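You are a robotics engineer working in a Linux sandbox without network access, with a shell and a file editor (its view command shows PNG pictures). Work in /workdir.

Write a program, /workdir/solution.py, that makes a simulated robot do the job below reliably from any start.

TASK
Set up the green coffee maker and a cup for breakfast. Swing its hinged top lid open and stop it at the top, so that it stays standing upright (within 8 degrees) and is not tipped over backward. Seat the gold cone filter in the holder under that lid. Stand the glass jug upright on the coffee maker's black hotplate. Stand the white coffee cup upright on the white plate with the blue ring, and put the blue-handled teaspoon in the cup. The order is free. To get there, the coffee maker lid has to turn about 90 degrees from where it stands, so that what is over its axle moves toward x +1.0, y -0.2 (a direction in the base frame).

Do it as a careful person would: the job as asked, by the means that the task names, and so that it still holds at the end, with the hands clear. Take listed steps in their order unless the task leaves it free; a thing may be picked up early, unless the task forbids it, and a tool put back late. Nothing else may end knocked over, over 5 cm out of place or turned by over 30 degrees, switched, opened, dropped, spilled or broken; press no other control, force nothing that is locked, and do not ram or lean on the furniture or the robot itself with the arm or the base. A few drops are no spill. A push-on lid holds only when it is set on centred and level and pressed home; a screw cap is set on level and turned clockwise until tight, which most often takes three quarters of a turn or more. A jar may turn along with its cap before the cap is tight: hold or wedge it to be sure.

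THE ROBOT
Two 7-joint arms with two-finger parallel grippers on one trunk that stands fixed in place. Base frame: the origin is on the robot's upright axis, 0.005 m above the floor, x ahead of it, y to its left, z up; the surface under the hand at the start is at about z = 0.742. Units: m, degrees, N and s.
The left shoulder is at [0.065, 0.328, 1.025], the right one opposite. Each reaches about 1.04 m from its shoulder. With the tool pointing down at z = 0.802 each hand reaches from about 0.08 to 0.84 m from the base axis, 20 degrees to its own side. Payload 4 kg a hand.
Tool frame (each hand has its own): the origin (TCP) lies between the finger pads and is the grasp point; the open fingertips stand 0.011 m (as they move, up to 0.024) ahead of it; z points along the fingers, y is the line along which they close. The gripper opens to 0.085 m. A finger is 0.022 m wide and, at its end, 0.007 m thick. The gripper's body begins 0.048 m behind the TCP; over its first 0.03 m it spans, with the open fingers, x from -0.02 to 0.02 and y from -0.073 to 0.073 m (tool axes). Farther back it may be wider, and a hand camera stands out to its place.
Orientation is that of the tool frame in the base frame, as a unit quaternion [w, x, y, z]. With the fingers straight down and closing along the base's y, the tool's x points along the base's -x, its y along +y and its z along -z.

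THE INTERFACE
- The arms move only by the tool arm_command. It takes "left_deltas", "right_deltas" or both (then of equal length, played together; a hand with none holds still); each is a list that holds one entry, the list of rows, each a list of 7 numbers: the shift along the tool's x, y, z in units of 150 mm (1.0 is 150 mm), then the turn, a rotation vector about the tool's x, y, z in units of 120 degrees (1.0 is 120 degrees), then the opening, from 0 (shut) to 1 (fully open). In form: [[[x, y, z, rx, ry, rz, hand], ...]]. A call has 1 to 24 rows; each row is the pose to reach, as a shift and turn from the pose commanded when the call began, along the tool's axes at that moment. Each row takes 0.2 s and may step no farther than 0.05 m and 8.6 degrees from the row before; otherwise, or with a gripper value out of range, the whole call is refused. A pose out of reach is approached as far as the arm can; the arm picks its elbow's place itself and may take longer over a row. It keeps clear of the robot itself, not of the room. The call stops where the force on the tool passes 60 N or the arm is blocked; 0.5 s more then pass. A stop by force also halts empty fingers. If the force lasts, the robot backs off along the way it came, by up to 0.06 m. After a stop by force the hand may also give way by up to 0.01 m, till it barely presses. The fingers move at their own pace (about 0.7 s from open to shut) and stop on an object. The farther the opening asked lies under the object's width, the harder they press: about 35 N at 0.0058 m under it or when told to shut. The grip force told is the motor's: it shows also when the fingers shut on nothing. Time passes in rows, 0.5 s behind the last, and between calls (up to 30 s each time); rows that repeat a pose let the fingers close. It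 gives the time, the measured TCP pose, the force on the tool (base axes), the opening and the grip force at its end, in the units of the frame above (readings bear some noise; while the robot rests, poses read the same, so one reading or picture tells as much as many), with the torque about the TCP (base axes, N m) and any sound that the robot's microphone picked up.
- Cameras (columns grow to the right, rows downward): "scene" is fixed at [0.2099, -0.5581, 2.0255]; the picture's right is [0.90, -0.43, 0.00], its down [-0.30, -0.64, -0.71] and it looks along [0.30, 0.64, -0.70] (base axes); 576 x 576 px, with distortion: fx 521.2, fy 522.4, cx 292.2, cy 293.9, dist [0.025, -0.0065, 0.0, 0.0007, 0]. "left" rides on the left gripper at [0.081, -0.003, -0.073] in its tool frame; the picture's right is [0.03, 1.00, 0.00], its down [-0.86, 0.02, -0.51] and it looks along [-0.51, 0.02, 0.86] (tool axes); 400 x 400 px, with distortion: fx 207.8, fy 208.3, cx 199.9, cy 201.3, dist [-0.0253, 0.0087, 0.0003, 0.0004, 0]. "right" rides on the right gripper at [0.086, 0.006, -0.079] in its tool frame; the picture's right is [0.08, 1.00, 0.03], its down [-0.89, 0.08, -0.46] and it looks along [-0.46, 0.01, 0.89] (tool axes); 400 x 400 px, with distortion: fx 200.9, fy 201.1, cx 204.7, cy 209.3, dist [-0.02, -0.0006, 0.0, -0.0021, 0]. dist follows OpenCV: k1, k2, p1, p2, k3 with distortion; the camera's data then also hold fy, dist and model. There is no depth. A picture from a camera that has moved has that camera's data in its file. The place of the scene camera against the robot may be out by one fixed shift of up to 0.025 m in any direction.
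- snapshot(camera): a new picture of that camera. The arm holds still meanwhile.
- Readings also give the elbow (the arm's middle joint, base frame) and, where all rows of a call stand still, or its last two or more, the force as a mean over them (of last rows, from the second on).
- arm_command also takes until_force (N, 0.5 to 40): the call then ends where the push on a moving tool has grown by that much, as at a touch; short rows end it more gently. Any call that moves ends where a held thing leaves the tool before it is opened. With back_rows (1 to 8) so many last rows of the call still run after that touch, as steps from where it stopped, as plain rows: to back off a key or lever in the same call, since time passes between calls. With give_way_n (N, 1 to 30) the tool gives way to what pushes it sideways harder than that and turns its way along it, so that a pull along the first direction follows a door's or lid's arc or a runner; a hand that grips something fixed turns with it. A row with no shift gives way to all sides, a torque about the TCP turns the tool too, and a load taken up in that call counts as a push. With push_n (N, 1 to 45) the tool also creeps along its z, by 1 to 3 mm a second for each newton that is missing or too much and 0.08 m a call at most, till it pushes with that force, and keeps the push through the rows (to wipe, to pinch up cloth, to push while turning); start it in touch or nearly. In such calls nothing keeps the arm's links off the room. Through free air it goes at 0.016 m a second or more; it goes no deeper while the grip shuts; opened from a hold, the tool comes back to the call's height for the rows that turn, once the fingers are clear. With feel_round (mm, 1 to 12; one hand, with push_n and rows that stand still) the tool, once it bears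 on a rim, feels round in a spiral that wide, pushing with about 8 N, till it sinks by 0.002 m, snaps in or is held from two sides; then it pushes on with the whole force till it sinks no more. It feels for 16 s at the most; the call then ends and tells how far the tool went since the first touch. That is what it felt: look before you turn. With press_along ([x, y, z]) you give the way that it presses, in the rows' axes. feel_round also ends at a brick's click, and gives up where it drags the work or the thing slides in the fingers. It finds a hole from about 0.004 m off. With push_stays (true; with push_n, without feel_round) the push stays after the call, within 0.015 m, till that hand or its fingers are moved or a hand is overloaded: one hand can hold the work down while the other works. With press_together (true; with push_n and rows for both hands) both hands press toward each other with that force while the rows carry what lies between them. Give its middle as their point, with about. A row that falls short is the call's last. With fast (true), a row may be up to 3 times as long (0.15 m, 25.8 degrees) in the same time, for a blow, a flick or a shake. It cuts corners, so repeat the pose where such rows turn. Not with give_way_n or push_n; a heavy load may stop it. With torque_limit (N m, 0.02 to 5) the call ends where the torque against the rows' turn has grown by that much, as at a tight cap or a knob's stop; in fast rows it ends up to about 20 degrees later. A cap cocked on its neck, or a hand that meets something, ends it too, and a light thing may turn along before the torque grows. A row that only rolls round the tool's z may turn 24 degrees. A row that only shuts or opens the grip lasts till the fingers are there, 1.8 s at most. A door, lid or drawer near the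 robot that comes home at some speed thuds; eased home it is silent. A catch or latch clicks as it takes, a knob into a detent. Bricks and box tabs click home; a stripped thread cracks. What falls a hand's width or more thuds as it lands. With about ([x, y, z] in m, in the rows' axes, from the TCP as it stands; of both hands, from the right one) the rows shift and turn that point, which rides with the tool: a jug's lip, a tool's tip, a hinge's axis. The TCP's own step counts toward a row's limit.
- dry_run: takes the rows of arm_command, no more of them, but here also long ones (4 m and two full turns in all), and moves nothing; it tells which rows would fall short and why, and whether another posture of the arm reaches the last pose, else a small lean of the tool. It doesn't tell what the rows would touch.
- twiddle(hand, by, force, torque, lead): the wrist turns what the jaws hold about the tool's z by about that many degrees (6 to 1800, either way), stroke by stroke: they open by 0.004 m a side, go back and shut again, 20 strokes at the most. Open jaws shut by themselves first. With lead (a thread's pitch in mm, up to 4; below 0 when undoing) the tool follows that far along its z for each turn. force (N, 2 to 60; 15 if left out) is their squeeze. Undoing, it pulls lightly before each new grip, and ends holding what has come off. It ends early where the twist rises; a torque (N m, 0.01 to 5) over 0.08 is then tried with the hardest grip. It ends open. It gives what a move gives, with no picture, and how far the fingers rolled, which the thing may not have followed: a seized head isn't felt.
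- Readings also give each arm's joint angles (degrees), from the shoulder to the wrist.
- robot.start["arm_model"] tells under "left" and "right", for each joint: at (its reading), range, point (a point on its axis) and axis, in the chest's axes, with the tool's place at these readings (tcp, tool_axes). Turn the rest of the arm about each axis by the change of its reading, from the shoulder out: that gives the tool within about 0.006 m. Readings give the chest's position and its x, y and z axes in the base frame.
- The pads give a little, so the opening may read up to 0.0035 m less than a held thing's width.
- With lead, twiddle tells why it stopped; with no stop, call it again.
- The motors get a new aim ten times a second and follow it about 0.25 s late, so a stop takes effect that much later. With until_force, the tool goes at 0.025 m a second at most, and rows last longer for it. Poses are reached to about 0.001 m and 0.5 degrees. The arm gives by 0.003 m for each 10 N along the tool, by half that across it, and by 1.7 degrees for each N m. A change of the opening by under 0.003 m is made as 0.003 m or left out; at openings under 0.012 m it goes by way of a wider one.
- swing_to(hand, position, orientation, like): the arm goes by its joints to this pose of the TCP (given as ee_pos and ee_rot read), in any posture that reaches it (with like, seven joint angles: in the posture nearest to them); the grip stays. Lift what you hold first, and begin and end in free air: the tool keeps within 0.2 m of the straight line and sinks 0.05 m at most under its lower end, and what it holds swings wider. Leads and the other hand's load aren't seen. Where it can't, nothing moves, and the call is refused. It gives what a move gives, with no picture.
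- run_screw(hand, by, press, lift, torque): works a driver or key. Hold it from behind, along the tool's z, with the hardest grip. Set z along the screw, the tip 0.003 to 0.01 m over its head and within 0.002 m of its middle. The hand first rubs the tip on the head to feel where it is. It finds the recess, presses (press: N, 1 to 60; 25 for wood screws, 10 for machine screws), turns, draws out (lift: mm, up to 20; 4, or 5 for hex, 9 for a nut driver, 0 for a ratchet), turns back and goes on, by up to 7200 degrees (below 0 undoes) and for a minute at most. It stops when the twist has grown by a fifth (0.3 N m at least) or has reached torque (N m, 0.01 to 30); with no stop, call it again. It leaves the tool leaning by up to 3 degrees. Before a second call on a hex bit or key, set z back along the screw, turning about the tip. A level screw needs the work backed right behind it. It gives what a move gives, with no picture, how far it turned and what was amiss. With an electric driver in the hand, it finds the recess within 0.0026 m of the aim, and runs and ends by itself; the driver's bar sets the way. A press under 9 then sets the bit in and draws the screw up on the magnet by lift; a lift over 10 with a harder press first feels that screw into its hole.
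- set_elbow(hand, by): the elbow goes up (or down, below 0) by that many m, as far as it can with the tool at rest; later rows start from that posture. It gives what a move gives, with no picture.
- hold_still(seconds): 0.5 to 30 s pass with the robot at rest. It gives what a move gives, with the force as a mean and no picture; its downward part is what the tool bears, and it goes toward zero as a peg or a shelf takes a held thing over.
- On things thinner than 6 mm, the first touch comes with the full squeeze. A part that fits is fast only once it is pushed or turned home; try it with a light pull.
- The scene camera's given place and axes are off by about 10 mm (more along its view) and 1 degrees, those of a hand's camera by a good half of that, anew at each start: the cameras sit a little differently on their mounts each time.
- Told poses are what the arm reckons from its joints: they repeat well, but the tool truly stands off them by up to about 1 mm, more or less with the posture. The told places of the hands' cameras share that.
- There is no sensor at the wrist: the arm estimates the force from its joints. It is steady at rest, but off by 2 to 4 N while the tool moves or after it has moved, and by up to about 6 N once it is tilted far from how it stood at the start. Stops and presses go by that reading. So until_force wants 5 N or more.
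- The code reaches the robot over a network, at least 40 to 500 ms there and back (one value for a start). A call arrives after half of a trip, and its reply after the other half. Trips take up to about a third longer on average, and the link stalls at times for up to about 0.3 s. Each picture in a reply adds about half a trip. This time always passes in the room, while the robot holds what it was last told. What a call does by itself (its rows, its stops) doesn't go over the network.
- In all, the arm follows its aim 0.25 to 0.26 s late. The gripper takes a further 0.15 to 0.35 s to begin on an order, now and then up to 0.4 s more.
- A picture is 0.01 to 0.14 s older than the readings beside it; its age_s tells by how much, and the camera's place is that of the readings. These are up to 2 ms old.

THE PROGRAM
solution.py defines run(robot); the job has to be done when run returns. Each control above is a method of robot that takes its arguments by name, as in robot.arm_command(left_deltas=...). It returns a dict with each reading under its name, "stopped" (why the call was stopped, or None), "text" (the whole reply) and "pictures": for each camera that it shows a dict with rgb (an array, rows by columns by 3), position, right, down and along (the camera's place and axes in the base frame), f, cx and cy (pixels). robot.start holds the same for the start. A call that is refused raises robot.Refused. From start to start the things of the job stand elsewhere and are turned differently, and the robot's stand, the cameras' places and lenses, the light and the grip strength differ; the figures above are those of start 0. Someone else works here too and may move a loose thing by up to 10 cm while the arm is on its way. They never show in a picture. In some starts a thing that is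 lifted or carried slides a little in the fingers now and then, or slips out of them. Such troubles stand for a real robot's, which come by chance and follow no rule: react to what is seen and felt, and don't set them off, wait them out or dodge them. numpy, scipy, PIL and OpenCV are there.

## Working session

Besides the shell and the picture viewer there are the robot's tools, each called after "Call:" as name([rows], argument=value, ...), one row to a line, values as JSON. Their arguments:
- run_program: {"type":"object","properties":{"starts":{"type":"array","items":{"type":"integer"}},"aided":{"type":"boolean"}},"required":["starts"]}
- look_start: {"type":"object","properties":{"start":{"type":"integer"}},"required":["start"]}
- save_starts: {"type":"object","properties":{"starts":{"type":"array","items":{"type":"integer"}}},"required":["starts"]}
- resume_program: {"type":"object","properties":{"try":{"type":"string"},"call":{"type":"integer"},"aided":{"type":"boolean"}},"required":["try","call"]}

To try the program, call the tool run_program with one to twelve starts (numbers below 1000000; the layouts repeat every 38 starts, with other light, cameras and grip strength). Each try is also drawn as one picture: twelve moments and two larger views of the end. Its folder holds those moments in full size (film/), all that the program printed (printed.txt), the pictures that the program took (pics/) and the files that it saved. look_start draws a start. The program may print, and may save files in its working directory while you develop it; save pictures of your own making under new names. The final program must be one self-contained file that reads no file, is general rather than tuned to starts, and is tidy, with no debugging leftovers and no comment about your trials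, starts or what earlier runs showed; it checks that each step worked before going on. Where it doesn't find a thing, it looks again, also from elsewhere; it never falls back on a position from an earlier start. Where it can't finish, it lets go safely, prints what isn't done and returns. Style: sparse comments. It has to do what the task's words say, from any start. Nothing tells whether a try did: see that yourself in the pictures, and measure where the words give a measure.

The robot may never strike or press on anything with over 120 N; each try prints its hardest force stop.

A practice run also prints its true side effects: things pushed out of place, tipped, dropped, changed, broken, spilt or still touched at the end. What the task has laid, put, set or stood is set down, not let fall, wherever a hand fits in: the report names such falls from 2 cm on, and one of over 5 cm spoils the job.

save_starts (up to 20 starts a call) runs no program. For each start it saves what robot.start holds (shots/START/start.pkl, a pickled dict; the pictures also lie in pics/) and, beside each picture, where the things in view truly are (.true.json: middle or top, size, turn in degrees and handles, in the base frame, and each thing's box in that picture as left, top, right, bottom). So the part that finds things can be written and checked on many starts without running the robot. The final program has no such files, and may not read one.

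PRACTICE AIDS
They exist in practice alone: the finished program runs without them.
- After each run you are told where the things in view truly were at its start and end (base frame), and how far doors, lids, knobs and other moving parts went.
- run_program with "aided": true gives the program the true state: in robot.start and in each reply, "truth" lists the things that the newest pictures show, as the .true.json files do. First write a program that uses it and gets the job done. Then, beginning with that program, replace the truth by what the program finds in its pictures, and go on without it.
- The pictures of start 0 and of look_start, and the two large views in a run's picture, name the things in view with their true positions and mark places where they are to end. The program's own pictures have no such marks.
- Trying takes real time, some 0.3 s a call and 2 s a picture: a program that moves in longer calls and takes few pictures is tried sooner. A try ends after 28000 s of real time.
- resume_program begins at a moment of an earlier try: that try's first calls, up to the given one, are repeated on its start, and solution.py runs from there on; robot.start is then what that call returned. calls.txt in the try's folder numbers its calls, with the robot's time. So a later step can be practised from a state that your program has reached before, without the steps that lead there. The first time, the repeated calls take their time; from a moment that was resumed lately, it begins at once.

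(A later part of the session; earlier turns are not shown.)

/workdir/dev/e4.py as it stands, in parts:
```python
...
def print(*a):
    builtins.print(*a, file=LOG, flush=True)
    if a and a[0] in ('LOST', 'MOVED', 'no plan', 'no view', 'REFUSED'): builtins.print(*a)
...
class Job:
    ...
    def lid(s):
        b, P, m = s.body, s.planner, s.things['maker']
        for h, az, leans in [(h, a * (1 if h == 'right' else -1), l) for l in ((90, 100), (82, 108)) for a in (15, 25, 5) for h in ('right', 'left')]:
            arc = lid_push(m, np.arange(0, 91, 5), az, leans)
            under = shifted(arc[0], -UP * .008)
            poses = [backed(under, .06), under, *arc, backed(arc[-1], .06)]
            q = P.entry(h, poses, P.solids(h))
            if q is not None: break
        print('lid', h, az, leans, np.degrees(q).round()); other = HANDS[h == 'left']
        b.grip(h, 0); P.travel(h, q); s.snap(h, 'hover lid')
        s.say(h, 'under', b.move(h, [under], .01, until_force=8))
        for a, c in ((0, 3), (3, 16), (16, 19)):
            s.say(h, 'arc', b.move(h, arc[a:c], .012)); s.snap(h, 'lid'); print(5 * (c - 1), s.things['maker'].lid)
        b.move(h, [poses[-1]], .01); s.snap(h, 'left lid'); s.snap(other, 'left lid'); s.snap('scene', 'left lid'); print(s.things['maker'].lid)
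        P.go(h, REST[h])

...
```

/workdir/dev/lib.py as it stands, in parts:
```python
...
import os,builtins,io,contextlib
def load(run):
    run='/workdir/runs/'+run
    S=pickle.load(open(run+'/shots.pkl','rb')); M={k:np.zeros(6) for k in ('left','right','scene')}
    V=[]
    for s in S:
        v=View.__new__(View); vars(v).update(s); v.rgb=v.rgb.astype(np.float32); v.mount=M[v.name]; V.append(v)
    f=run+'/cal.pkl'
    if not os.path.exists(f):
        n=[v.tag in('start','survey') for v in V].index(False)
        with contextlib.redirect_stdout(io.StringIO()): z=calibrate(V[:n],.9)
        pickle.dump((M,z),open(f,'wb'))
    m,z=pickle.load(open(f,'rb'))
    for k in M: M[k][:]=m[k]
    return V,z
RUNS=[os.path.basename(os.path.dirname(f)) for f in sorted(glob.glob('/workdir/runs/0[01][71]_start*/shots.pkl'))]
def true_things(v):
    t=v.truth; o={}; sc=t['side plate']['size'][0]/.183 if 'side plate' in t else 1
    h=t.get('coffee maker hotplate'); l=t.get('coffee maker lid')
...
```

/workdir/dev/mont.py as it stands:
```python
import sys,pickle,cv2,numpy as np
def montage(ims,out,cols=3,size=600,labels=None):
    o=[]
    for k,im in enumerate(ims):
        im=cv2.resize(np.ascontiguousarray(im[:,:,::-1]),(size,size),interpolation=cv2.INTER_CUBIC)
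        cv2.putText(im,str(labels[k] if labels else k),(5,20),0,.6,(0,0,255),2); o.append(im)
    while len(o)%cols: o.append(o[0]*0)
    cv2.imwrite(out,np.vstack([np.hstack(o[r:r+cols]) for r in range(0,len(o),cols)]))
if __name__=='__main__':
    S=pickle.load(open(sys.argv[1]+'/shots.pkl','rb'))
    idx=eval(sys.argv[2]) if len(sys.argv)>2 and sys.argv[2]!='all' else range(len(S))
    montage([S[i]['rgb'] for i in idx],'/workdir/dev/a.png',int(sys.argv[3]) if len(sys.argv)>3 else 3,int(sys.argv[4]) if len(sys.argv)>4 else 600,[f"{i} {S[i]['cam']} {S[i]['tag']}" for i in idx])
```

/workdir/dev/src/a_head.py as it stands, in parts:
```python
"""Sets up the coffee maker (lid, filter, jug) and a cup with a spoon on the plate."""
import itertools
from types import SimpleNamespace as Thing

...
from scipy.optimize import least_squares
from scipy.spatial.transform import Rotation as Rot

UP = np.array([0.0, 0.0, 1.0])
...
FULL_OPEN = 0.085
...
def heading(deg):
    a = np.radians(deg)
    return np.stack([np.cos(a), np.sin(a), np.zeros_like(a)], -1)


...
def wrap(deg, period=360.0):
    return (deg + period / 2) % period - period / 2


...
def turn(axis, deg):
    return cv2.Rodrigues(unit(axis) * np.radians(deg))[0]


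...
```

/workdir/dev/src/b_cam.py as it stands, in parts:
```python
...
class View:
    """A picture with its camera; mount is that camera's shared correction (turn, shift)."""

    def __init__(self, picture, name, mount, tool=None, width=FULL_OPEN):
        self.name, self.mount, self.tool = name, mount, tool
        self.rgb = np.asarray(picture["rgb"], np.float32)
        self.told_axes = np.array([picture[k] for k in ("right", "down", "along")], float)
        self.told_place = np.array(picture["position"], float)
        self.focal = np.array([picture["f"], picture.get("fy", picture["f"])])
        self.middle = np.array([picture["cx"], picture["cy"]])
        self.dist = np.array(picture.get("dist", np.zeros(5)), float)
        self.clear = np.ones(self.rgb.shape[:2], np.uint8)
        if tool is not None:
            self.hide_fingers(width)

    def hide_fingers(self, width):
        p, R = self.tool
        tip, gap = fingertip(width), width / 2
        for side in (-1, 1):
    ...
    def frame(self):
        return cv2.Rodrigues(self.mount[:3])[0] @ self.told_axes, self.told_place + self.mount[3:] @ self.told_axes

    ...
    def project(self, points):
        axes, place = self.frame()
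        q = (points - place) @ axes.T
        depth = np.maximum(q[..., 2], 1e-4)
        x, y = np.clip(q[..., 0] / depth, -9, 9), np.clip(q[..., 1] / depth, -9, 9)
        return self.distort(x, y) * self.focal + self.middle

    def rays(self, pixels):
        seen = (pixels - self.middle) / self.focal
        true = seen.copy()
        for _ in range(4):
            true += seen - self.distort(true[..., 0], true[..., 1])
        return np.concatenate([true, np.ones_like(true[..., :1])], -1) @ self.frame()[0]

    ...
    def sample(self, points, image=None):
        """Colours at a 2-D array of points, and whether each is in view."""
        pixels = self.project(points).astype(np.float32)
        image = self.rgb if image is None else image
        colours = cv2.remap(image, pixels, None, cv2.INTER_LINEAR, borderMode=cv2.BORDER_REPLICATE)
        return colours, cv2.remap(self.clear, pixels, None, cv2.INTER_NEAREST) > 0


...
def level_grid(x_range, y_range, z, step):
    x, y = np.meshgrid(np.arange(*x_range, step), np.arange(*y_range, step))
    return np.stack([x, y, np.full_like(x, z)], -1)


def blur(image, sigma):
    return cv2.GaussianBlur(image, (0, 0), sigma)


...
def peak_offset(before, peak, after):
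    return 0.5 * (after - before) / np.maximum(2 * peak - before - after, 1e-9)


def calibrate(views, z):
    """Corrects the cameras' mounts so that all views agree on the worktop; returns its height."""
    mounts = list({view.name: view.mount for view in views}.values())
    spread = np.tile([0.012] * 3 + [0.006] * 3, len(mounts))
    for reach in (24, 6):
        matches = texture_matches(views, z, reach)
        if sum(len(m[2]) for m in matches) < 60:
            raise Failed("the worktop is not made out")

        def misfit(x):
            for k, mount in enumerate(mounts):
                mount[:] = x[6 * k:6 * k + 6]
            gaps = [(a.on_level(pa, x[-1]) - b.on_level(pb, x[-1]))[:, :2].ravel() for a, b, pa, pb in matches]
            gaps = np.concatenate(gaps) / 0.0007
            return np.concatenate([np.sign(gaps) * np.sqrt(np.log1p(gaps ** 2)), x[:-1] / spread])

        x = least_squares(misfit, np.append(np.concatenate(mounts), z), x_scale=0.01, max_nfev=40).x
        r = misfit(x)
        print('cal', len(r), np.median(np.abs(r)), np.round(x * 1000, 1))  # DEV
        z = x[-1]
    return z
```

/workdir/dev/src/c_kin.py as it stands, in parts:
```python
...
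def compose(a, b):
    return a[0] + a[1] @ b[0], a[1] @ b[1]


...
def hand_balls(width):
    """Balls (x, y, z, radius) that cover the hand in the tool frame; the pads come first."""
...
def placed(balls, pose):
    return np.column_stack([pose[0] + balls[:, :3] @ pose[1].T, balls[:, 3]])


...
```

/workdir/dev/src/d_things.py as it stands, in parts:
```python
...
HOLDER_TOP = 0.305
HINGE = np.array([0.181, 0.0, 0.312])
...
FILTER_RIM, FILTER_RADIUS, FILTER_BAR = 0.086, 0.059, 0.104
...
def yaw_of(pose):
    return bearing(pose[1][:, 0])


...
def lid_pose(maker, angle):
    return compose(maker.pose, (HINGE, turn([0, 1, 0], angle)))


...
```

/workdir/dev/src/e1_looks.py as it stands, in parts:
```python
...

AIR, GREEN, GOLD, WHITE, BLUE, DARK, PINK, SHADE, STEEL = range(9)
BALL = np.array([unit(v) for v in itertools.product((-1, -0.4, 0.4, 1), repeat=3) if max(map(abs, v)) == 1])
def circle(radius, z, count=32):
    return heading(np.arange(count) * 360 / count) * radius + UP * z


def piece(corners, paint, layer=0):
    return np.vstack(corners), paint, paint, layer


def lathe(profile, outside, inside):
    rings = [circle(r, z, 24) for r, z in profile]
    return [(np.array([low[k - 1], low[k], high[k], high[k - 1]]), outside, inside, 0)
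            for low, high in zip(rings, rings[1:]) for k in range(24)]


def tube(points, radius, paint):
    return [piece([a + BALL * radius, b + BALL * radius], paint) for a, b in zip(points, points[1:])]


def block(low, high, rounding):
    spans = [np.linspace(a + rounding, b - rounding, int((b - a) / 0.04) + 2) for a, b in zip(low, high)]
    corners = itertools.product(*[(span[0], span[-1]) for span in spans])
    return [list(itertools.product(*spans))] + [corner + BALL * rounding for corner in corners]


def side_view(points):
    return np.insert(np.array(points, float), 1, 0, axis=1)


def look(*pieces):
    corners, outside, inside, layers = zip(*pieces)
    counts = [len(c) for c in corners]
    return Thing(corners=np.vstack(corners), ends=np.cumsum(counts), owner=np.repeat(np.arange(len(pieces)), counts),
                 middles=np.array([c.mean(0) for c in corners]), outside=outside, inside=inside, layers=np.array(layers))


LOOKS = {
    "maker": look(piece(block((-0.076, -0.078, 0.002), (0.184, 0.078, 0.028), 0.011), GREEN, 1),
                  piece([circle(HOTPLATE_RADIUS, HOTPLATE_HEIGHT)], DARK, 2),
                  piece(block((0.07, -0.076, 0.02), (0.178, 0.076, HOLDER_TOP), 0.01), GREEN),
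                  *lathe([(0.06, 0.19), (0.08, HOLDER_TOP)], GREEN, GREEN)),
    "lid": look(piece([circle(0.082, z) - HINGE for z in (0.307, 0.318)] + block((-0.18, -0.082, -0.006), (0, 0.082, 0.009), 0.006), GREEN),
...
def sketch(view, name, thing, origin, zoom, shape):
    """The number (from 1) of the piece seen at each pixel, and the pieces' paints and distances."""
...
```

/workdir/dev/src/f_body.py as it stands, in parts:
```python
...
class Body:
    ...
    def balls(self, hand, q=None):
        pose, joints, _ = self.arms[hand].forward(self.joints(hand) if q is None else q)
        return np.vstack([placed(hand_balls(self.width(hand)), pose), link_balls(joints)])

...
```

```bash
cd /workdir/dev; cat > src/e2_find.py <<'E'


# ---------------------------------------------------------------- finding the things
# Freedoms of a fit, in the thing's frame: shifts 0 to 2, turns 3 to 5, size 6.

LEVEL, SIZED, FREE, PITCHING, HINGED = [0, 1, 5], [0, 1, 5, 6], [0, 1, 2, 3, 4, 5], [0, 1, 2, 4, 5], [4]


def ramp(x, low, high):
    return np.clip((x - low) / (high - low), 0, 1)


def paint_maps(view):
    """For each paint, how much each pixel looks like it; the map of AIR holds the shading."""
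    if view.maps is None:
        r, g, b = cv2.split((np.log(blur(view.rgb, 0.7) + 8) - view.camera.tint).astype(np.float32))
        light, warm, lime = (r + g + b) / 3, r - b, g - (r + b) / 2
        green = ramp(lime - 0.22 * warm, 0.02, 0.11) * ramp(warm, 0.95, 0.7)
        gold = ramp(warm, 0.4, 0.9) * ramp(lime, 0.04, 0.14) * (1 - green)
        pale = ramp(warm, 0.02, 0.13) * ramp(warm, 0.8, 0.55) * (1 - green)
        view.maps = {AIR: 2 * light + 3 * lime, GREEN: green, GOLD: gold, WHITE: pale * ramp(light, 0, 0.8),
                     BLUE: ramp(warm, -0.05, -0.3), STEEL: pale * ramp(light, -0.4, 0.2), PINK: ramp(lime, -0.1, -0.25) * ramp(warm, 0.1, 0.3)}
    return view.maps


def backdrop(view, things):
    """Paint and distance of the known things at each pixel."""
    painted, distance = np.zeros_like(view.clear), np.full(view.clear.shape, 9.0, np.float32)
    for name, thing in things.items():
        numbers, paints, distances = sketch(view, name, thing, 0, 1, painted.shape)
        nearer = (numbers > 0) & (distances[numbers] <= distance)
        painted[nearer], distance[nearer] = paints[numbers[nearer]], distances[numbers[nearer]]
    return Thing(view=view, painted=painted, distance=cv2.erode(distance * view.clear, np.ones((5, 5)), borderValue=0))


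def outline(ground, name, thing):
    """Visible edge points of a thing: pixels, outward normals, depths and the paints on both sides."""
    view, model = ground.view, LOOKS[name]
    corners = thing.pose[0] + thing.size * model.corners @ thing.pose[1].T
    pixels, last = view.project(corners), np.array(view.clear.shape[::-1]) - 1
    low, high = np.clip(pixels.min(0), 0, last) - 4, np.clip(pixels.max(0), 0, last) + 4
    zoom = float(np.clip(300 / (high - low).max(), 1.5, 5))
    numbers, paints, _ = sketch(view, name, thing, low, zoom, ((high - low) * zoom).astype(int)[::-1])
    spots, tangents = [np.zeros((0, 2), int)], [np.zeros((0, 2))]
    for paint in set(paints) - {AIR}:
        for line in cv2.findContours((paints[numbers] == paint).astype(np.uint8), cv2.RETR_LIST, cv2.CHAIN_APPROX_NONE)[0]:
            if len(line) > 8 * zoom:
                spots.append(line[::int(2.5 * zoom), 0])
                tangents.append((np.roll(line, -5, 0) - np.roll(line, 5, 0))[::int(2.5 * zoom), 0])
    spots, normals = np.vstack(spots), np.vstack(tangents)[:, ::-1] * [-1, 1]
    normals /= np.linalg.norm(normals, axis=1, keepdims=True) + 1e-9
    own = pick(numbers, spots)
    inner, outer = paints[own], paints[pick(numbers, spots + 2.5 * normals)]
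    spots = spots / zoom + low
    nearest = cKDTree(np.column_stack([pixels, 1e4 * model.owner])).query(np.column_stack([spots, 1e4 * (own - 1.0)]))[1]
    depths = view.depth(corners)[nearest]
    keep = (outer < inner) & (depths > 0.04) & (pick(ground.distance, spots) > depths)
    outer = np.where(outer == AIR, pick(ground.painted, spots + 2 * normals), outer)
    return [part[keep] for part in (spots, normals, depths, inner, outer)]


def pick(image, pixels):
    x, y = np.round(pixels).astype(int).T
    return image[np.clip(y, 0, image.shape[0] - 1), np.clip(x, 0, image.shape[1] - 1)]


def edge_matches(ground, name, thing, reach):
    """Rows of: how far off the picture's edge lies, how distinct it is, and how each freedom moves the outline."""
    view, (p, R) = ground.view, thing.pose
    spots, normals, depths, inner, outer = outline(ground, name, thing)
    if len(spots) < 6:
        return np.zeros((0, 9))
    play = 0.8 + 0.001 * view.focal[0] / np.median(depths)
    steps = np.arange(-int(2 * reach * play) - 2, int(2 * reach * play) + 3) / 2
    lines = (spots[:, None] + normals[:, None] * steps[:, None]).astype(np.float32)
    drops = np.zeros((len(spots), len(steps) - 4))
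    for paint, image in paint_maps(view).items():
        profile = cv2.remap(image, lines, None, cv2.INTER_LINEAR, borderMode=cv2.BORDER_REPLICATE)
        drop = profile[:, :-4] - profile[:, 4:]
        if paint == AIR:
            drops += np.tanh(np.abs(drop)) * 0.7 * (inner == outer)[:, None]
        else:
            drops += drop * (1.0 * (inner == paint) - (outer == paint))[:, None]
    rows = np.arange(len(spots))
    best = (drops / (1 + (steps[2:-2] / (reach * play)) ** 2))[:, 1:-1].argmax(1) + 1
    offsets = steps[best + 2] + np.clip(peak_offset(*(drops[rows, best + k] for k in (-1, 0, 1))), -1, 1) / 2
    arms = view.place + view.rays(spots) * depths[:, None] - p
    motions = [*R.T, *(np.cross(axis, arms) for axis in R.T), arms]
    slopes = [((view.project(p + arms + 1e-4 * motion) - view.project(p + arms)) * normals).sum(1) / 1e-4 for motion in motions]
    return np.column_stack([offsets / play, ramp(drops[rows, best], 0.08, 0.3), np.transpose(slopes) / play])


def fit(name, thing, grounds, freedoms, reaches=(4, 3, 2)):
    """The thing moved onto the pictures' edges; its support is the share of its outline that they bear out."""
    thing = Thing(pose=thing.pose, size=thing.size)
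    damping = np.diag(np.array([0.004] * 3 + [0.08] * 3 + [0.02])[freedoms] ** -2)
    for reach in (*reaches, 2):
        found = [edge_matches(ground, name, thing, reach) for ground in grounds]
        rows = np.vstack(found)
        slopes, change = rows[:, 2:][:, freedoms], np.zeros(7)
        for scale in (reach, reach / 2, reach / 3, reach / 4):
            weighted = slopes.T * rows[:, 1] / (1 + ((rows[:, 0] - rows[:, 2:] @ change) / scale) ** 2)
            change[freedoms] = np.linalg.solve(weighted @ slopes + damping, weighted @ rows[:, 0])
        thing.pose = compose(thing.pose, (change[:3], cv2.Rodrigues(change[3:6])[0]))
        thing.size *= 1 + change[6]
    hits = [(part[:, 1] * ramp(np.abs(part[:, 0] - part[:, 2:] @ change), 1.2, 0.6)).sum() for part in found]
    thing.seen = len(rows)
    thing.support = sum(hits) / (len(rows) + 5)
    thing.per_view = [(round(h / (len(part) + 5), 2), len(part)) for h, part in zip(hits, found)]  # DEV
    return thing


def marks(points, paint, weight):
    return [(np.array(point, float), paint, weight / len(points)) for point in points]


# Points of each thing with the paint that they show (or, weighted below zero, do not show).
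MARKS = {
    "maker": marks([(u, v, z) for u, z in ((-0.065, 0.02), (0.17, 0.02), (0.17, 0.3)) for v in (-0.07, 0.07)], GREEN, 0.4)
    + marks([*circle(0.068, 0.03, 8), *circle(0.055, 0.195, 8), *circle(0.074, 0.3, 8)], GREEN, 0.6) + marks(circle(0.047, 0.03, 8), GREEN, -0.4),
    "plate": marks([*circle(0.07, 0.018, 16), *circle(0.04, 0.01, 6)], WHITE, 1) + marks(circle(0.105, 0.02, 16), WHITE, -0.7),
    "jug": marks([*circle(0.05, 0.116, 16), *circle(0.05, 0.13, 16)], GREEN, 1) + marks(circle(0.025, 0.123, 6), GREEN, -0.3),
    "filter": marks([*circle(0.045, 0.075, 12), *circle(0.02, 0.008, 6)], GOLD, 1),
    "cup": marks([*circle(0.028, 0.052, 10), *circle(0.02, 0.015, 6)], STEEL, 0.5) + marks(circle(0.031, 0.054, 10), WHITE, 0.5)
    + marks([*circle(0.046, 0.05, 12), *circle(0.04, 0.005, 12)], STEEL, -0.6),
    "spoon": marks(side_view([(x, 0.005) for x in np.linspace(-0.063, -0.005, 8)]), BLUE, 0.75)
    + marks(side_view([(0.038, 0.005), (0.048, 0.005), (0.058, 0.005)]), STEEL, 0.25)
    + marks([(x, y, 0.005) for x in (-0.055, -0.035, -0.015) for y in (-0.016, 0.016)], BLUE, -0.6),
    "roll": marks(circle(0.037, 0.215, 10), STEEL, 1) + marks(circle(0.008, 0.215, 4), STEEL, -1),
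    "bottle": marks([(0, 0, 0.185)], PINK, 1),
}
# Of round things: points on what sticks out, the paint that tells it, and the corners (radius, height) they rest on.
ROUND = {
    "jug": (side_view([(0.07, 0.128), (0.085, 0.125), (0.099, 0.106), (0.1, 0.08), (0.098, 0.055)]), GREEN, 1, [(0.052, 0), (0.062, 0.03), (0.05, 0.136)]),
    "filter": (side_view([(x, min(FILTER_BAR, 0.125 - 0.7 * abs(x))) for x in (-0.044, -0.036, -0.028, -0.02, 0.02, 0.028, 0.036, 0.044)]),
               GOLD, -1, [(0.026, 0), (0.061, 0.085), (0.02, 0.107)]),
    "cup": (side_view([(0.042, 0.047), (0.051, 0.048), (0.06, 0.036), (0.053, 0.022)]), WHITE, 1, [(0.019, 0), (0.0325, 0.028), (0.034, 0.057)]),
}
STEP = 0.005


def likely_places(name, size, grounds, grid, allowed, stances):
    """The best-scoring place for each stance (height, axes), best first."""
    weights = []
    for ground in grounds:
        hidden = cv2.dilate((ground.painted != AIR).astype(np.float32), np.ones((3, 3)))
        weights.append({paint: 1 - hidden * np.where(cv2.dilate(1.0 * np.isin(ground.painted, ALIKE.get(paint, paint)), np.ones((3, 3))), 1, 1 - image)
                        for paint, image in paint_maps(ground.view).items() if any(paint == mark[1] for mark in MARKS[name])})

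    @functools.cache
    def evidence(paint, storey):
        total = np.zeros((*grid.shape[:2], 2))
        for ground, weight in zip(grounds, weights):
            image = np.dstack([paint_maps(ground.view)[paint] * weight[paint], weight[paint]]).astype(np.float32)
            seen, clear = ground.view.sample(grid + UP * storey * STEP, image)
            total += seen * clear[..., None]
        return np.pad(total[..., 0] / (total[..., 1] + 0.5), 60)

    found = []
    for height, R in stances:
        score = np.zeros(grid.shape[:2])
        for point, paint, weight in MARKS[name]:
            column, row, storey = np.round((size * R @ point + UP * height) / STEP).astype(int) + [60, 60, 0]
            score += weight * evidence(paint, storey)[row:row + grid.shape[0], column:column + grid.shape[1]]
        _, best, _, (column, row) = cv2.minMaxLoc(score * allowed)
        found.append(Thing(pose=(grid[row, column] + UP * height, R), size=size, score=best))
    return sorted(found, key=lambda thing: -thing.score)


ALIKE = {STEEL: (WHITE, SHADE, STEEL), WHITE: (WHITE, SHADE, STEEL)}


def spun(name, thing, grounds):
    """A round thing turned about its axis to where the pictures show its handle."""
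    points, paint, sign, _ = ROUND[name]
    turns = np.array([thing.pose[1] @ turn(UP, angle) for angle in range(0, 360, 2)])
    places = thing.pose[0] + thing.size * np.einsum("aij,kj->aki", turns, points)
    ridge, side = np.zeros(len(turns)), 7 if name == "filter" else 9
    for ground in grounds:
        view = ground.view
        seen = view.sample(places, ground.distance)[0] > view.depth(places)
        shown = sign * view.sample(places, paint_maps(view)[paint])[0]
        beside = np.maximum(np.roll(shown, side, 0), np.roll(shown, -side, 0))
        ridge += ((np.maximum(shown - beside, 0) + 0.3 * (shown - shown.mean(0))) * seen).sum(1)
    return Thing(pose=(thing.pose[0], turns[ridge.argmax()]), size=thing.size)


def stances_of(name, size, tilts):
    if name in ("maker", "spoon"):
        return [(0.0, turn(UP, yaw)) for yaw in (range(-40, 41, 4) if name == "maker" else range(0, 360, 6))]
    stances = [(0.0, np.eye(3))]
    for tilt in tilts:
        height = size * max(r * np.sin(np.radians(tilt)) - z * np.cos(np.radians(tilt)) for r, z in ROUND[name][3])
        stances += [(height, turn(heading(azimuth), tilt)) for azimuth in range(0, 360, 15)]
    return stances
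E
python - <<'E'
s=open('src/a_head.py').read()
s=s.replace('import itertools\n','import functools\nimport itertools\n').replace('from scipy.spatial.transform','from scipy.spatial import cKDTree\nfrom scipy.spatial.transform')
open('src/a_head.py','w').write(s)
s=open('src/b_cam.py').read()
s=s.replace('''    """A picture with its camera; mount is that camera's shared correction (turn, shift)."""

    def __init__(self, picture, name, mount, tool=None, width=FULL_OPEN):
        self.name, self.mount, self.tool = name, mount, tool
''','''    """A picture; all views of one camera share its mount correction (turn, shift) and its tint."""

    def __init__(self, picture, camera):
        self.camera, self.maps = camera, None
''').replace('''        if tool is not None:
            self.hide_fingers(width)

    def hide_fingers(self, width):
        p, R = self.tool
''','''
    def hide_balls(self, balls):
        for pixel, depth, radius in zip(self.project(balls[:, :3]), self.depth(balls[:, :3]), balls[:, 3]):
            if depth > 0.08:
                cv2.circle(self.clear, pixel.astype(int).tolist(), int(radius * self.focal[0] / depth) + 2, 0, -1)

    def hide_fingers(self, tool, width):
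        p, R = tool
''').replace('''        return cv2.Rodrigues(self.mount[:3])[0] @ self.told_axes, self.told_place + self.mount[3:] @ self.told_axes''',
'''        mount = self.camera.mount
        return cv2.Rodrigues(mount[:3])[0] @ self.told_axes, self.told_place + mount[3:] @ self.told_axes''')
s=s.replace('''    mounts = list({view.name: view.mount for view in views}.values())
''','''    cameras = list({view.camera.name: view.camera for view in views}.values())
    mounts = [camera.mount for camera in cameras]
''').replace('''        r = misfit(x)
        print('cal', len(r), np.median(np.abs(r)), np.round(x * 1000, 1))  # DEV
        z = x[-1]
''','''        misfit(x)
        z = x[-1]
    for camera in cameras:
        colours = [pick(blur(view.rgb, 2), pixels) for a, b, pa, pb in matches for view, pixels in ((a, pa), (b, pb)) if view.camera is camera]
        camera.tint = np.median(np.log(np.vstack(colours) + 8), 0) if colours else None
    for view in views:
        view.maps = None
''')
open('src/b_cam.py','w').write(s)
s=open('lib.py').read()
a=s.index('def load(run)'); b=s.index('RUNS=')
s=s[:a]+'''def load(run):
    run='/workdir/runs/'+run
    S=pickle.load(open(run+'/shots.pkl','rb')); M={k:Thing(name=k,mount=np.zeros(6),tint=None) for k in ('left','right','scene')}
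    V=[]
    for s in S:
        v=View.__new__(View); vars(v).update(s); v.rgb=v.rgb.astype(np.float32); v.camera=M[v.cam]; v.maps=None; V.append(v)
        for h,(pose,w) in v.hands.items():
            if h!=v.cam: v.hide_balls(placed(hand_balls(w),pose))
    f=run+'/cal2.pkl'
    if not os.path.exists(f):
        n=[v.tag in('start','survey') for v in V].index(False)
        z=calibrate(V[:n],.9)
        pickle.dump((M,z),open(f,'wb'))
    m,z=pickle.load(open(f,'rb'))
    for k in M: vars(M[k]).update(vars(m[k]))
    return V,z
'''+s[b:]
open('lib.py','w').write(s)
E
cat > t5.py <<'E'
from lib import *
import sys,time
for r in RUNS[int(sys.argv[1])::2]:
    V,z=load(r); n=[v.tag in('start','survey') for v in V].index(False); W=[v for v in V[:n] if v.camera.tint is not None]
    tt=true_things(W[-1]); th={}; out=[]; T=time.time()
    grid=level_grid((.25,.92),(-.4,.46),z,STEP); allowed=np.ones(grid.shape[:2]); size=1
    for name in ('maker','bottle','roll','plate','jug','filter','cup','spoon'):
        G=[backdrop(v,th) for v in W]; sz=size if name in('cup','spoon') else 1
        c=likely_places(name,sz,G,grid,allowed,stances_of(name,sz,()))[0]
        if name in('roll','bottle'):
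            th[name]=c; out.append('%s %.2f %s'%(name,c.score,np.round((c.pose[0]-th['maker'].pose[0])@th['maker'].pose[1],3)[:2])); continue
        t=fit(name,c,G,SIZED if name=='plate' else LEVEL,(6,4,3))
        if name in ROUND: t=fit(name,spun(name,t,G),G,LEVEL)
        th[name]=t
        if name=='plate': size=t.size
        if name=='maker':
            th['lid']=Thing(pose=lid_pose(t,0),size=1); loc=(grid-t.pose[0])@t.pose[1]; allowed=(np.abs(loc[...,0]+.03)<.29)&(np.abs(loc[...,1]+.06)<.34)
        e=(t.pose[0]-tt[name].pose[0])*1000
        out.append('%s %.2f/%.2f %.1f,%.1f %.0f'%(name[0].upper(),c.score,t.support,e[0],e[1],(t.size/tt[name].size-1)*1000 if name=='plate' else wrap(yaw_of(t.pose)-yaw_of(tt[name].pose),180 if name=='filter' else 360)))
    print(r[9:],len(W),' | '.join(out),'%.0fs'%(time.time()-T),flush=True)
E
export OMP_NUM_THREADS=1 OPENBLAS_NUM_THREADS=1; (python t5.py 0 > s1.txt 2>&1 & python t5.py 1 > s2.txt 2>&1; wait); cat s1.txt s2.txt
```

```text
1 10 M 0.75/0.29 -5.8,2.1 3 | bottle 0.89 [ 0.249 -0.273] | roll 0.64 [ 0.23  -0.165] | P 0.90/0.80 0.2,1.4 0 | J 0.83/0.47 -1.1,0.9 0 | F 0.56/0.26 0.1,3.7 0 | C 0.62/0.61 -0.7,1.0 1 | S 0.84/0.85 -1.0,2.7 -0 1s
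30 10 M 0.76/0.30 -4.9,-0.2 -0 | bottle 0.89 [ 0.211 -0.265] | roll 0.77 [ 0.199 -0.149] | P 0.92/0.87 -0.7,0.2 6 | J 0.84/0.43 -0.1,0.0 1 | F 0.62/0.28 -0.7,0.4 -0 | C 0.57/0.61 -0.7,0.2 -2 | S 0.91/0.83 -1.0,0.2 -1 1s
6 10 M 0.81/0.28 -4.9,0.2 -1 | bottle 0.89 [ 0.205 -0.259] | roll 0.88 [ 0.247 -0.164] | P 0.85/0.82 -0.6,0.2 4 | J 0.87/0.48 -0.6,-1.2 -3 | F 0.67/0.32 -0.6,1.3 -0 | C 0.50/0.71 -0.9,-0.5 1 | S 0.84/0.69 -1.1,-0.5 -1 1s
11 11 M 0.75/0.31 -4.4,1.6 -2 | bottle 0.91 [ 0.185 -0.251] | roll 0.79 [ 0.235 -0.157] | P 0.86/0.80 -0.7,0.5 8 | J 0.89/0.45 -1.2,0.2 -0 | F 0.77/0.36 0.0,1.1 -0 | C 0.52/0.68 -0.6,0.5 -0 | S 0.88/0.71 0.3,1.4 1 2s
18 11 M 0.75/0.33 -4.6,0.8 -1 | bottle 0.91 [ 0.219 -0.263] | roll 0.83 [ 0.247 -0.157] | P 0.88/0.81 -0.9,0.5 3 | J 0.89/0.44 -1.7,0.9 3 | F 0.74/0.26 -0.4,0.4 0 | C 0.44/0.72 -1.1,0.3 -2 | S 0.82/0.48 -54.8,-32.3 177 2s
25 11 M 0.72/0.35 -3.9,1.9 -2 | bottle 0.91 [ 0.219 -0.265] | roll 0.86 [ 0.23 -0.16] | P 0.90/0.86 -0.2,0.8 4 | J 0.90/0.45 -0.4,1.2 2 | F 0.72/0.29 0.6,1.4 -0 | C 0.62/0.68 -0.9,0.4 -1 | S 0.86/0.83 0.4,0.6 -0 2s
32 11 M 0.76/0.28 -5.0,2.5 -2 | bottle 0.91 [ 0.161 -0.264] | roll 0.57 [ 0.256 -0.132] | P 0.87/0.78 -0.7,0.3 5 | J 0.88/0.34 -1.5,2.0 2 | F 0.65/0.27 -0.1,-0.2 -1 | C 0.49/0.71 -0.8,1.0 1 | S 0.84/0.76 -0.8,1.5 0 2s
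7 11 M 0.76/0.33 -3.1,0.7 -2 | bottle 0.91 [ 0.174 -0.266] | roll 0.83 [ 0.25  -0.201] | P 0.79/0.71 0.2,0.1 5 | J 0.89/0.43 0.7,0.2 -3 | F 0.71/0.35 -0.9,3.3 0 | C 0.57/0.66 0.8,-0.1 -1 | S 0.85/0.76 0.7,-0.0 0 2s
21 10 M 0.75/0.35 -3.8,2.6 0 | bottle 0.89 [ 0.193 -0.257] | roll 0.87 [ 0.253 -0.165] | P 0.88/0.79 -0.3,0.3 4 | J 0.87/0.42 -0.8,0.5 0 | F 0.68/0.35 2.0,1.4 -1 | C 0.56/0.64 -0.6,0.6 -0 | S 0.86/0.78 0.1,1.8 1 1s
4 10 M 0.70/0.35 -4.7,2.1 -1 | bottle 0.89 [ 0.218 -0.262] | roll 0.34 [ 0.201 -0.01 ] | P 0.82/0.78 -0.6,0.1 9 | J 0.87/0.47 -0.8,0.1 0 | F 0.61/0.30 0.4,-1.1 1 | C 0.58/0.70 -0.1,-0.0 -1 | S 0.63/0.69 0.4,-2.2 -0 1s
9 10 M 0.73/0.36 -2.4,1.3 -2 | bottle 0.91 [ 0.156 -0.247] | roll 0.70 [ 0.223 -0.142] | P 0.82/0.76 0.9,0.5 6 | J 0.86/0.50 -0.4,0.5 0 | F 0.75/0.35 0.3,3.0 -0 | C 0.56/0.72 -0.8,1.3 0 | S 0.77/0.81 0.6,1.9 -1 1s
14 11 M 0.81/0.28 -3.4,0.5 -1 | bottle 0.91 [ 0.185 -0.265] | roll 0.72 [ 0.219 -0.162] | P 0.88/0.78 0.0,-0.2 6 | J 0.88/0.45 -2.1,0.4 3 | F 0.72/0.29 0.2,-0.7 -1 | C 0.56/0.65 -0.9,0.3 -2 | S 0.89/0.75 -1.2,0.3 -1 2s
2 11 M 0.81/0.30 -3.9,2.2 -2 | bottle 0.91 [ 0.179 -0.25 ] | roll 0.87 [ 0.229 -0.145] | P 0.79/0.81 -0.1,1.3 7 | J 0.88/0.39 -0.8,0.5 2 | F 0.79/0.39 -0.6,1.6 1 | C 0.56/0.69 0.6,-0.0 -1 | S 0.90/0.56 0.1,-67.0 179 2s
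28 11 M 0.79/0.29 -3.9,1.0 -2 | bottle 0.48 [ 0.253 -0.25 ] | roll 0.86 [ 0.242 -0.124] | P 0.89/0.82 0.4,1.0 1 | J 0.85/0.49 -0.6,1.8 1 | F 0.73/0.38 0.8,2.1 0 | C 0.67/0.73 0.4,0.4 1 | S 0.85/0.77 0.4,1.0 1 2s
5 11 M 0.74/0.32 -6.1,2.7 -1 | bottle 0.91 [ 0.216 -0.266] | roll 0.87 [ 0.19  -0.151] | P 0.71/0.66 -1.0,-0.2 7 | J 0.89/0.31 -1.2,0.8 1 | F 0.63/0.28 -1.3,2.2 -0 | C 0.54/0.66 -0.8,0.7 1 | S 0.84/0.48 25.3,-71.1 179 2s
8 11 M 0.81/0.32 -4.4,3.3 -1 | bottle 0.91 [ 0.211 -0.264] | roll 0.52 [0.227 0.041] | P 0.87/0.79 0.2,0.6 5 | J 0.90/0.42 -1.0,0.2 -1 | F 0.74/0.39 0.9,1.1 0 | C 0.55/0.68 0.7,0.8 -1 | S 0.87/0.78 0.2,0.3 -1 2s
```

```bash
cd /workdir/dev; python - <<'E'
s=open('src/e2_find.py').read()
a=s.index('def paint_maps'); b=s.index('def backdrop')
s=s[:a]+'''def paint_maps(view):
    """For each paint, how much of each pixel it covers; the map of AIR holds the shading."""
    if view.maps is None:
        r, g, b = cv2.split((np.log(blur(view.rgb, 0.7) + 8) - view.camera.tint).astype(np.float32))
        light, warm, lime = (r + g + b) / 3, r - b, g - (r + b) / 2

        def cover(colour, least):
            amount = np.maximum(colour, 0) * np.exp(light)
            return amount / np.maximum(cv2.dilate(amount, np.ones((5, 5))), least * np.exp(light))

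        green = ramp(lime - 0.22 * warm, 0.02, 0.07) * ramp(warm, 0.95, 0.7)
        gold = ramp(warm, 0.3, 0.7) * ramp(lime, 0.03, 0.1) * (1 - green)
        pale = ramp(warm, 0.02, 0.13) * ramp(warm, 0.8, 0.55) * (1 - green)
        view.maps = {AIR: 2 * light + 3 * lime, GREEN: cover(green * (lime - 0.15 * warm), 0.1), GOLD: cover(gold * (warm - 0.2), 0.6),
                     WHITE: pale * ramp(light, 0, 0.8), BLUE: ramp(warm, -0.05, -0.3), STEEL: pale * ramp(light, -0.4, 0.2),
                     DARK: pale * ramp(light, 0.3, -0.2), HOLE: ramp(warm, 0.1, 0.3) * ramp(light, 0.4, -0.1) * (1 - green),
                     PINK: ramp(lime, -0.1, -0.25) * ramp(warm, 0.1, 0.3)}
    return view.maps


'''+s[b:]
s=s.replace('marks(circle(0.037, 0.215, 10), STEEL, 1) + marks(circle(0.008, 0.215, 4), STEEL, -1)','marks(circle(0.037, 0.215, 10), WHITE, 0.5) + marks(circle(0.008, 0.215, 4), HOLE, 0.5)')
open('src/e2_find.py','w').write(s)
s=open('src/e1_looks.py').read()
s=s.replace('AIR, GREEN, GOLD, WHITE, BLUE, DARK, PINK, SHADE, STEEL = range(9)','AIR, GREEN, GOLD, WHITE, BLUE, DARK, SHADE, STEEL, PINK, HOLE = range(10)')
open('src/e1_looks.py','w').write(s)
E
cat >> lib.py <<'E'
from mont import montage
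def show(g,name,t,size=450,reach=3):
    v=g.view; sp,no,de,i,o=outline(g,name,t); m=edge_matches(g,name,t,reach)
    al=v.project(t.pose[0]+t.size*LOOKS[name].corners@t.pose[1].T); lo,hi=np.clip(al.min(0),0,len(v.rgb)),np.clip(al.max(0),0,len(v.rgb)); c=(lo+hi)/2; w=(hi-lo).max()*1.15+12; k=size/w
    im=np.clip(cv2.warpAffine(v.rgb,np.array([[k,0,size/2-k*c[0]],[0,k,size/2-k*c[1]]]),(size,size),flags=cv2.INTER_CUBIC)*1.2,0,255).astype(np.uint8)
    if len(m):
        play=.8+.001*v.focal[0]/np.median(de)
        for s,n,r in zip(sp,no,m):
            a=((s-c)*k+size/2).astype(int).tolist(); b=((s+n*r[0]*play-c)*k+size/2).astype(int).tolist()
            col=(0,0,255) if r[1]<.4 else (0,255,255) if abs(r[0])<.9 else (255,0,0)
            cv2.circle(im,a,2,col,-1)
            if r[1]>=.4: cv2.line(im,a,b,col,1)
    return im
E
cat > t6.py <<'E'
from lib import *
V,z=load('011_start5'); ims=[]
for i,n in [(3,'maker'),(4,'maker'),(7,'maker'),(8,'maker'),(0,'jug'),(3,'jug'),(6,'jug'),(11,'jug'),(1,'filter'),(4,'filter'),(8,'filter'),(5,'filter')]:
    th=true_things(V[i]); t=th.pop(n); ims.append(show(backdrop(V[i],th),n,t))
montage(ims,'a.png',4,450)
E
python t6.py
```

```text
(no output)
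```

View /workdir/dev/a.png

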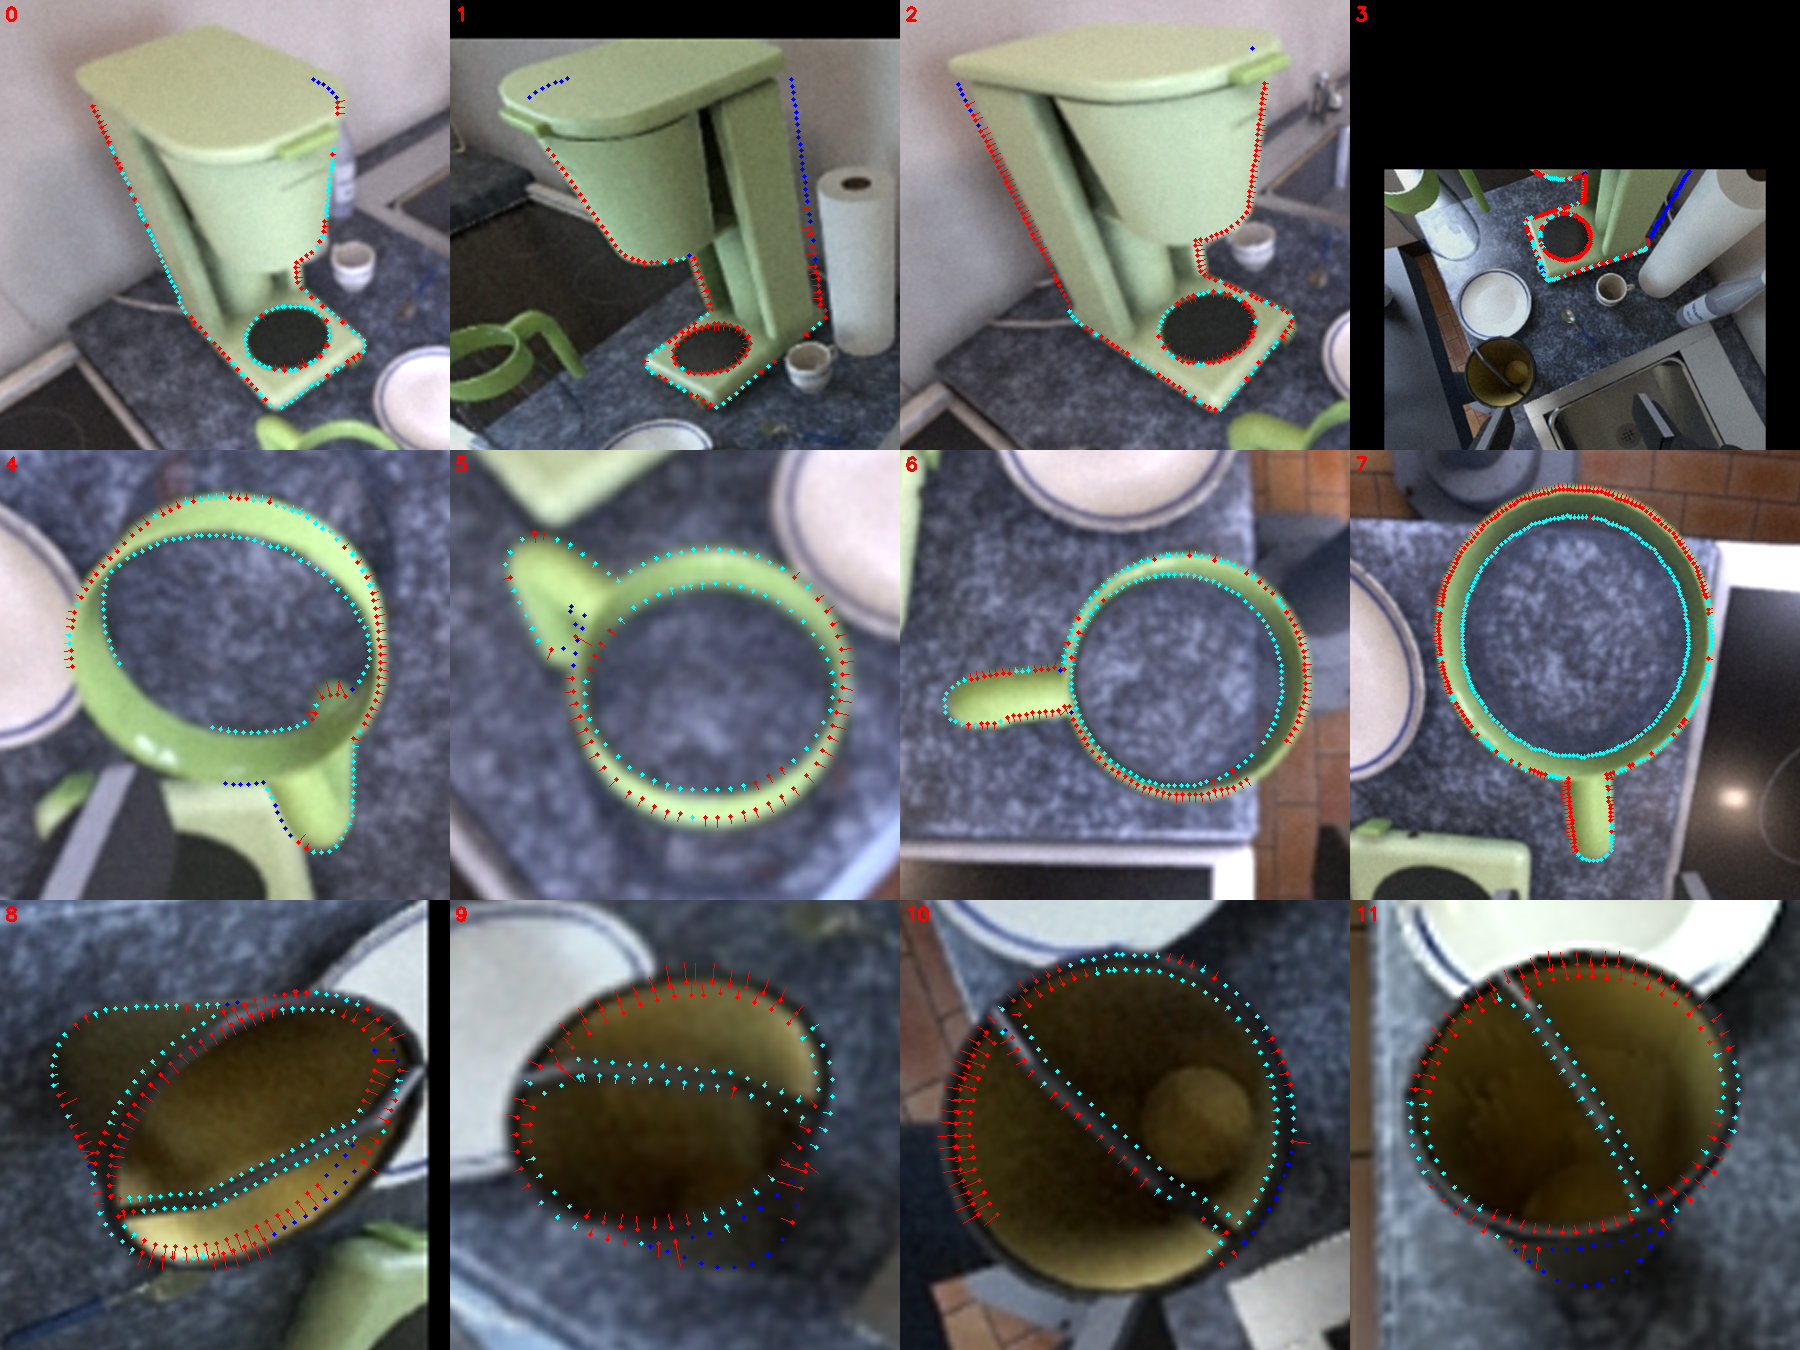

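```bash
cd /workdir/dev; cat > t7.py <<'E'
from lib import *
import sys
M={
'maker':(lambda p:look(piece(block((p[0],-p[1],p[2]),(p[3],p[1],p[4]),p[5]),GREEN,1),piece([circle(p[6],p[14])],DARK,2),piece(block((p[7],-p[8],.02),(p[9],p[8],HOLDER_TOP),.008),GREEN),*lathe([(p[10],p[11]),(p[12],HOLDER_TOP)],GREEN,GREEN)),[-76,78,2,184,28,11,55,74,76,170,61,189,82,0,30]),
'lid':(lambda p:look(piece([circle(p[0],z)-HINGE for z in (p[1],p[2])]+block((-.18,-p[3],p[4]),(p[5],p[3],p[6]),.006),GREEN),piece(block((p[7],-p[8],p[9]),(-.26,p[8],p[10]),.002),GREEN)),[82,307,318,82,-6,0,9,-278,26,-4,4]),
'jug':(lambda p:look(*lathe([(p[0],p[1]),(p[2],p[3]),(p[4],p[3])],GREEN,GREEN),*tube(side_view([(.061,p[5]),(.075,p[6]),(p[7],p[8]),(p[9],.106),(p[10],.085),(p[11],.065),(p[12],p[13])]),p[14],GREEN)),[50,109,52,136,49,127,129,90,123,99,100,99,97,46,11]),
'filter':(lambda p:look(*lathe([(.001,0),(p[0],0),(p[1],.07),(p[2],p[3])],GOLD,GOLD),*lathe([(p[4],p[5]),(p[6],p[7]),(p[2],p[3])],DARK,DARK),*tube(side_view([(-.057,p[8]),(-p[9],p[10]),(0,p[10]),(p[9],p[10]),(.057,p[8])]),p[11],DARK)),[26,53,57,85,61,82,61,86,86,30,104,3]),
'cup':(lambda p:look(*lathe([(.001,0),(p[0],0),(p[1],.016),(p[2],.03),(p[3],p[4])],WHITE,SHADE),*lathe([(p[3],p[4]),(p[3],p[5])],BLUE,SHADE),*lathe([(p[3],p[5]),(p[6],p[7]),(p[8],p[9])],WHITE,SHADE),*tube(side_view([(.037,.046),(.051,p[10]),(p[11],.036),(p[12],.022),(.033,p[13])]),p[14],WHITE)),[19,28,32.5,33.5,43.5,46.5,34,56.5,30.5,57,48,60,53,17,4.2]),
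'spoon':(lambda p:look(piece(block((p[0],-p[1],p[2]),(p[3],p[1],p[4]),.002),BLUE),piece([circle(1,p[5])*[p[6],p[7],1]+[p[8],0,0],circle(.007,0)+[.048,0,0]],STEEL)),[-69,5.5,.5,0,7,6,20.5,13.7,48]),
'plate':(lambda p:look(piece([circle(p[0],p[1]),circle(p[0],p[2]),circle(.05,0)],WHITE,1),piece([circle(p[3],p[4])],BLUE,2),piece([circle(p[5],p[6])],WHITE,3)),[91,20.5,19,84.5,20.5,79.5,19.5])}
names=sys.argv[1:]; D={n:[] for n in names}
for r in RUNS[1::2]:
    V,z=load(r)
    for v in V[3:]:
        if v.cam=='scene': continue
        for n in names:
            if v.tag in('survey','hover '+n,'left lid' if n=='lid' else ''):
                th=true_things(v)
                if n not in th: continue
                t=th.pop(n); g=backdrop(v,th)
                if len(edge_matches(g,n,t,2))>20: D[n].append((g,t))
for n in names:
    f,p=M[n]; p=np.array(p,float); d=D[n][::max(1,len(D[n])//40)]
    def sc(p):
        LOOKS[n]=f(p/1000); m=np.vstack([edge_matches(g,n,t,3) for g,t in d]); return (m[:,1]/(1+(m[:,0]/.8)**2)).mean()
    b=b0=sc(p)
    for st in (1.5,1,.5):
        for k in range(len(p)):
            for s in (st,-st):
                ok=False
                for _ in range(3):
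                    q=p.copy(); q[k]+=s; c=sc(q)
                    if c<b+.0007: break
                    p,b,ok=q,c,True
                if ok: break
    print(n,round(b0,3),round(b,3),p.tolist(),flush=True); sc(p)
E
export OMP_NUM_THREADS=1 OPENBLAS_NUM_THREADS=1; (python t7.py maker lid jug plate > s1.txt 2>&1 & python t7.py filter cup spoon > s2.txt 2>&1; wait); cat s1.txt s2.txt
```

```text
maker 0.458 0.623 [-76.0, 81.0, 2.0, 179.5, 29.5, 11.0, 54.0, 69.5, 75.0, 161.0, 62.5, 190.5, 82.0, 0.0, 33.0]
lid 0.459 0.534 [82.0, 307.0, 318.0, 77.5, -3.0, -4.5, 9.0, -278.0, 24.5, -3.0, 4.0]
jug 0.704 0.748 [50.0, 110.0, 52.0, 136.5, 49.0, 124.0, 129.0, 89.0, 123.0, 96.5, 97.0, 95.5, 97.0, 46.0, 12.5]
plate 0.708 0.8 [92.0, 20.5, 18.5, 86.0, 19.0, 79.5, 17.5]
filter 0.436 0.659 [24.5, 49.5, 57.0, 92.0, 62.5, 86.5, 62.5, 89.5, 91.5, 30.0, 105.5, 4.0]
cup 0.583 0.68 [17.5, 27.5, 29.5, 30.5, 46.5, 46.5, 35.0, 56.0, 30.5, 57.0, 45.0, 57.0, 53.0, 17.0, 4.2]
spoon 0.6 0.693 [-69.0, 7.0, 0.5, -1.5, 5.5, 9.5, 22.0, 15.2, 46.5]
```

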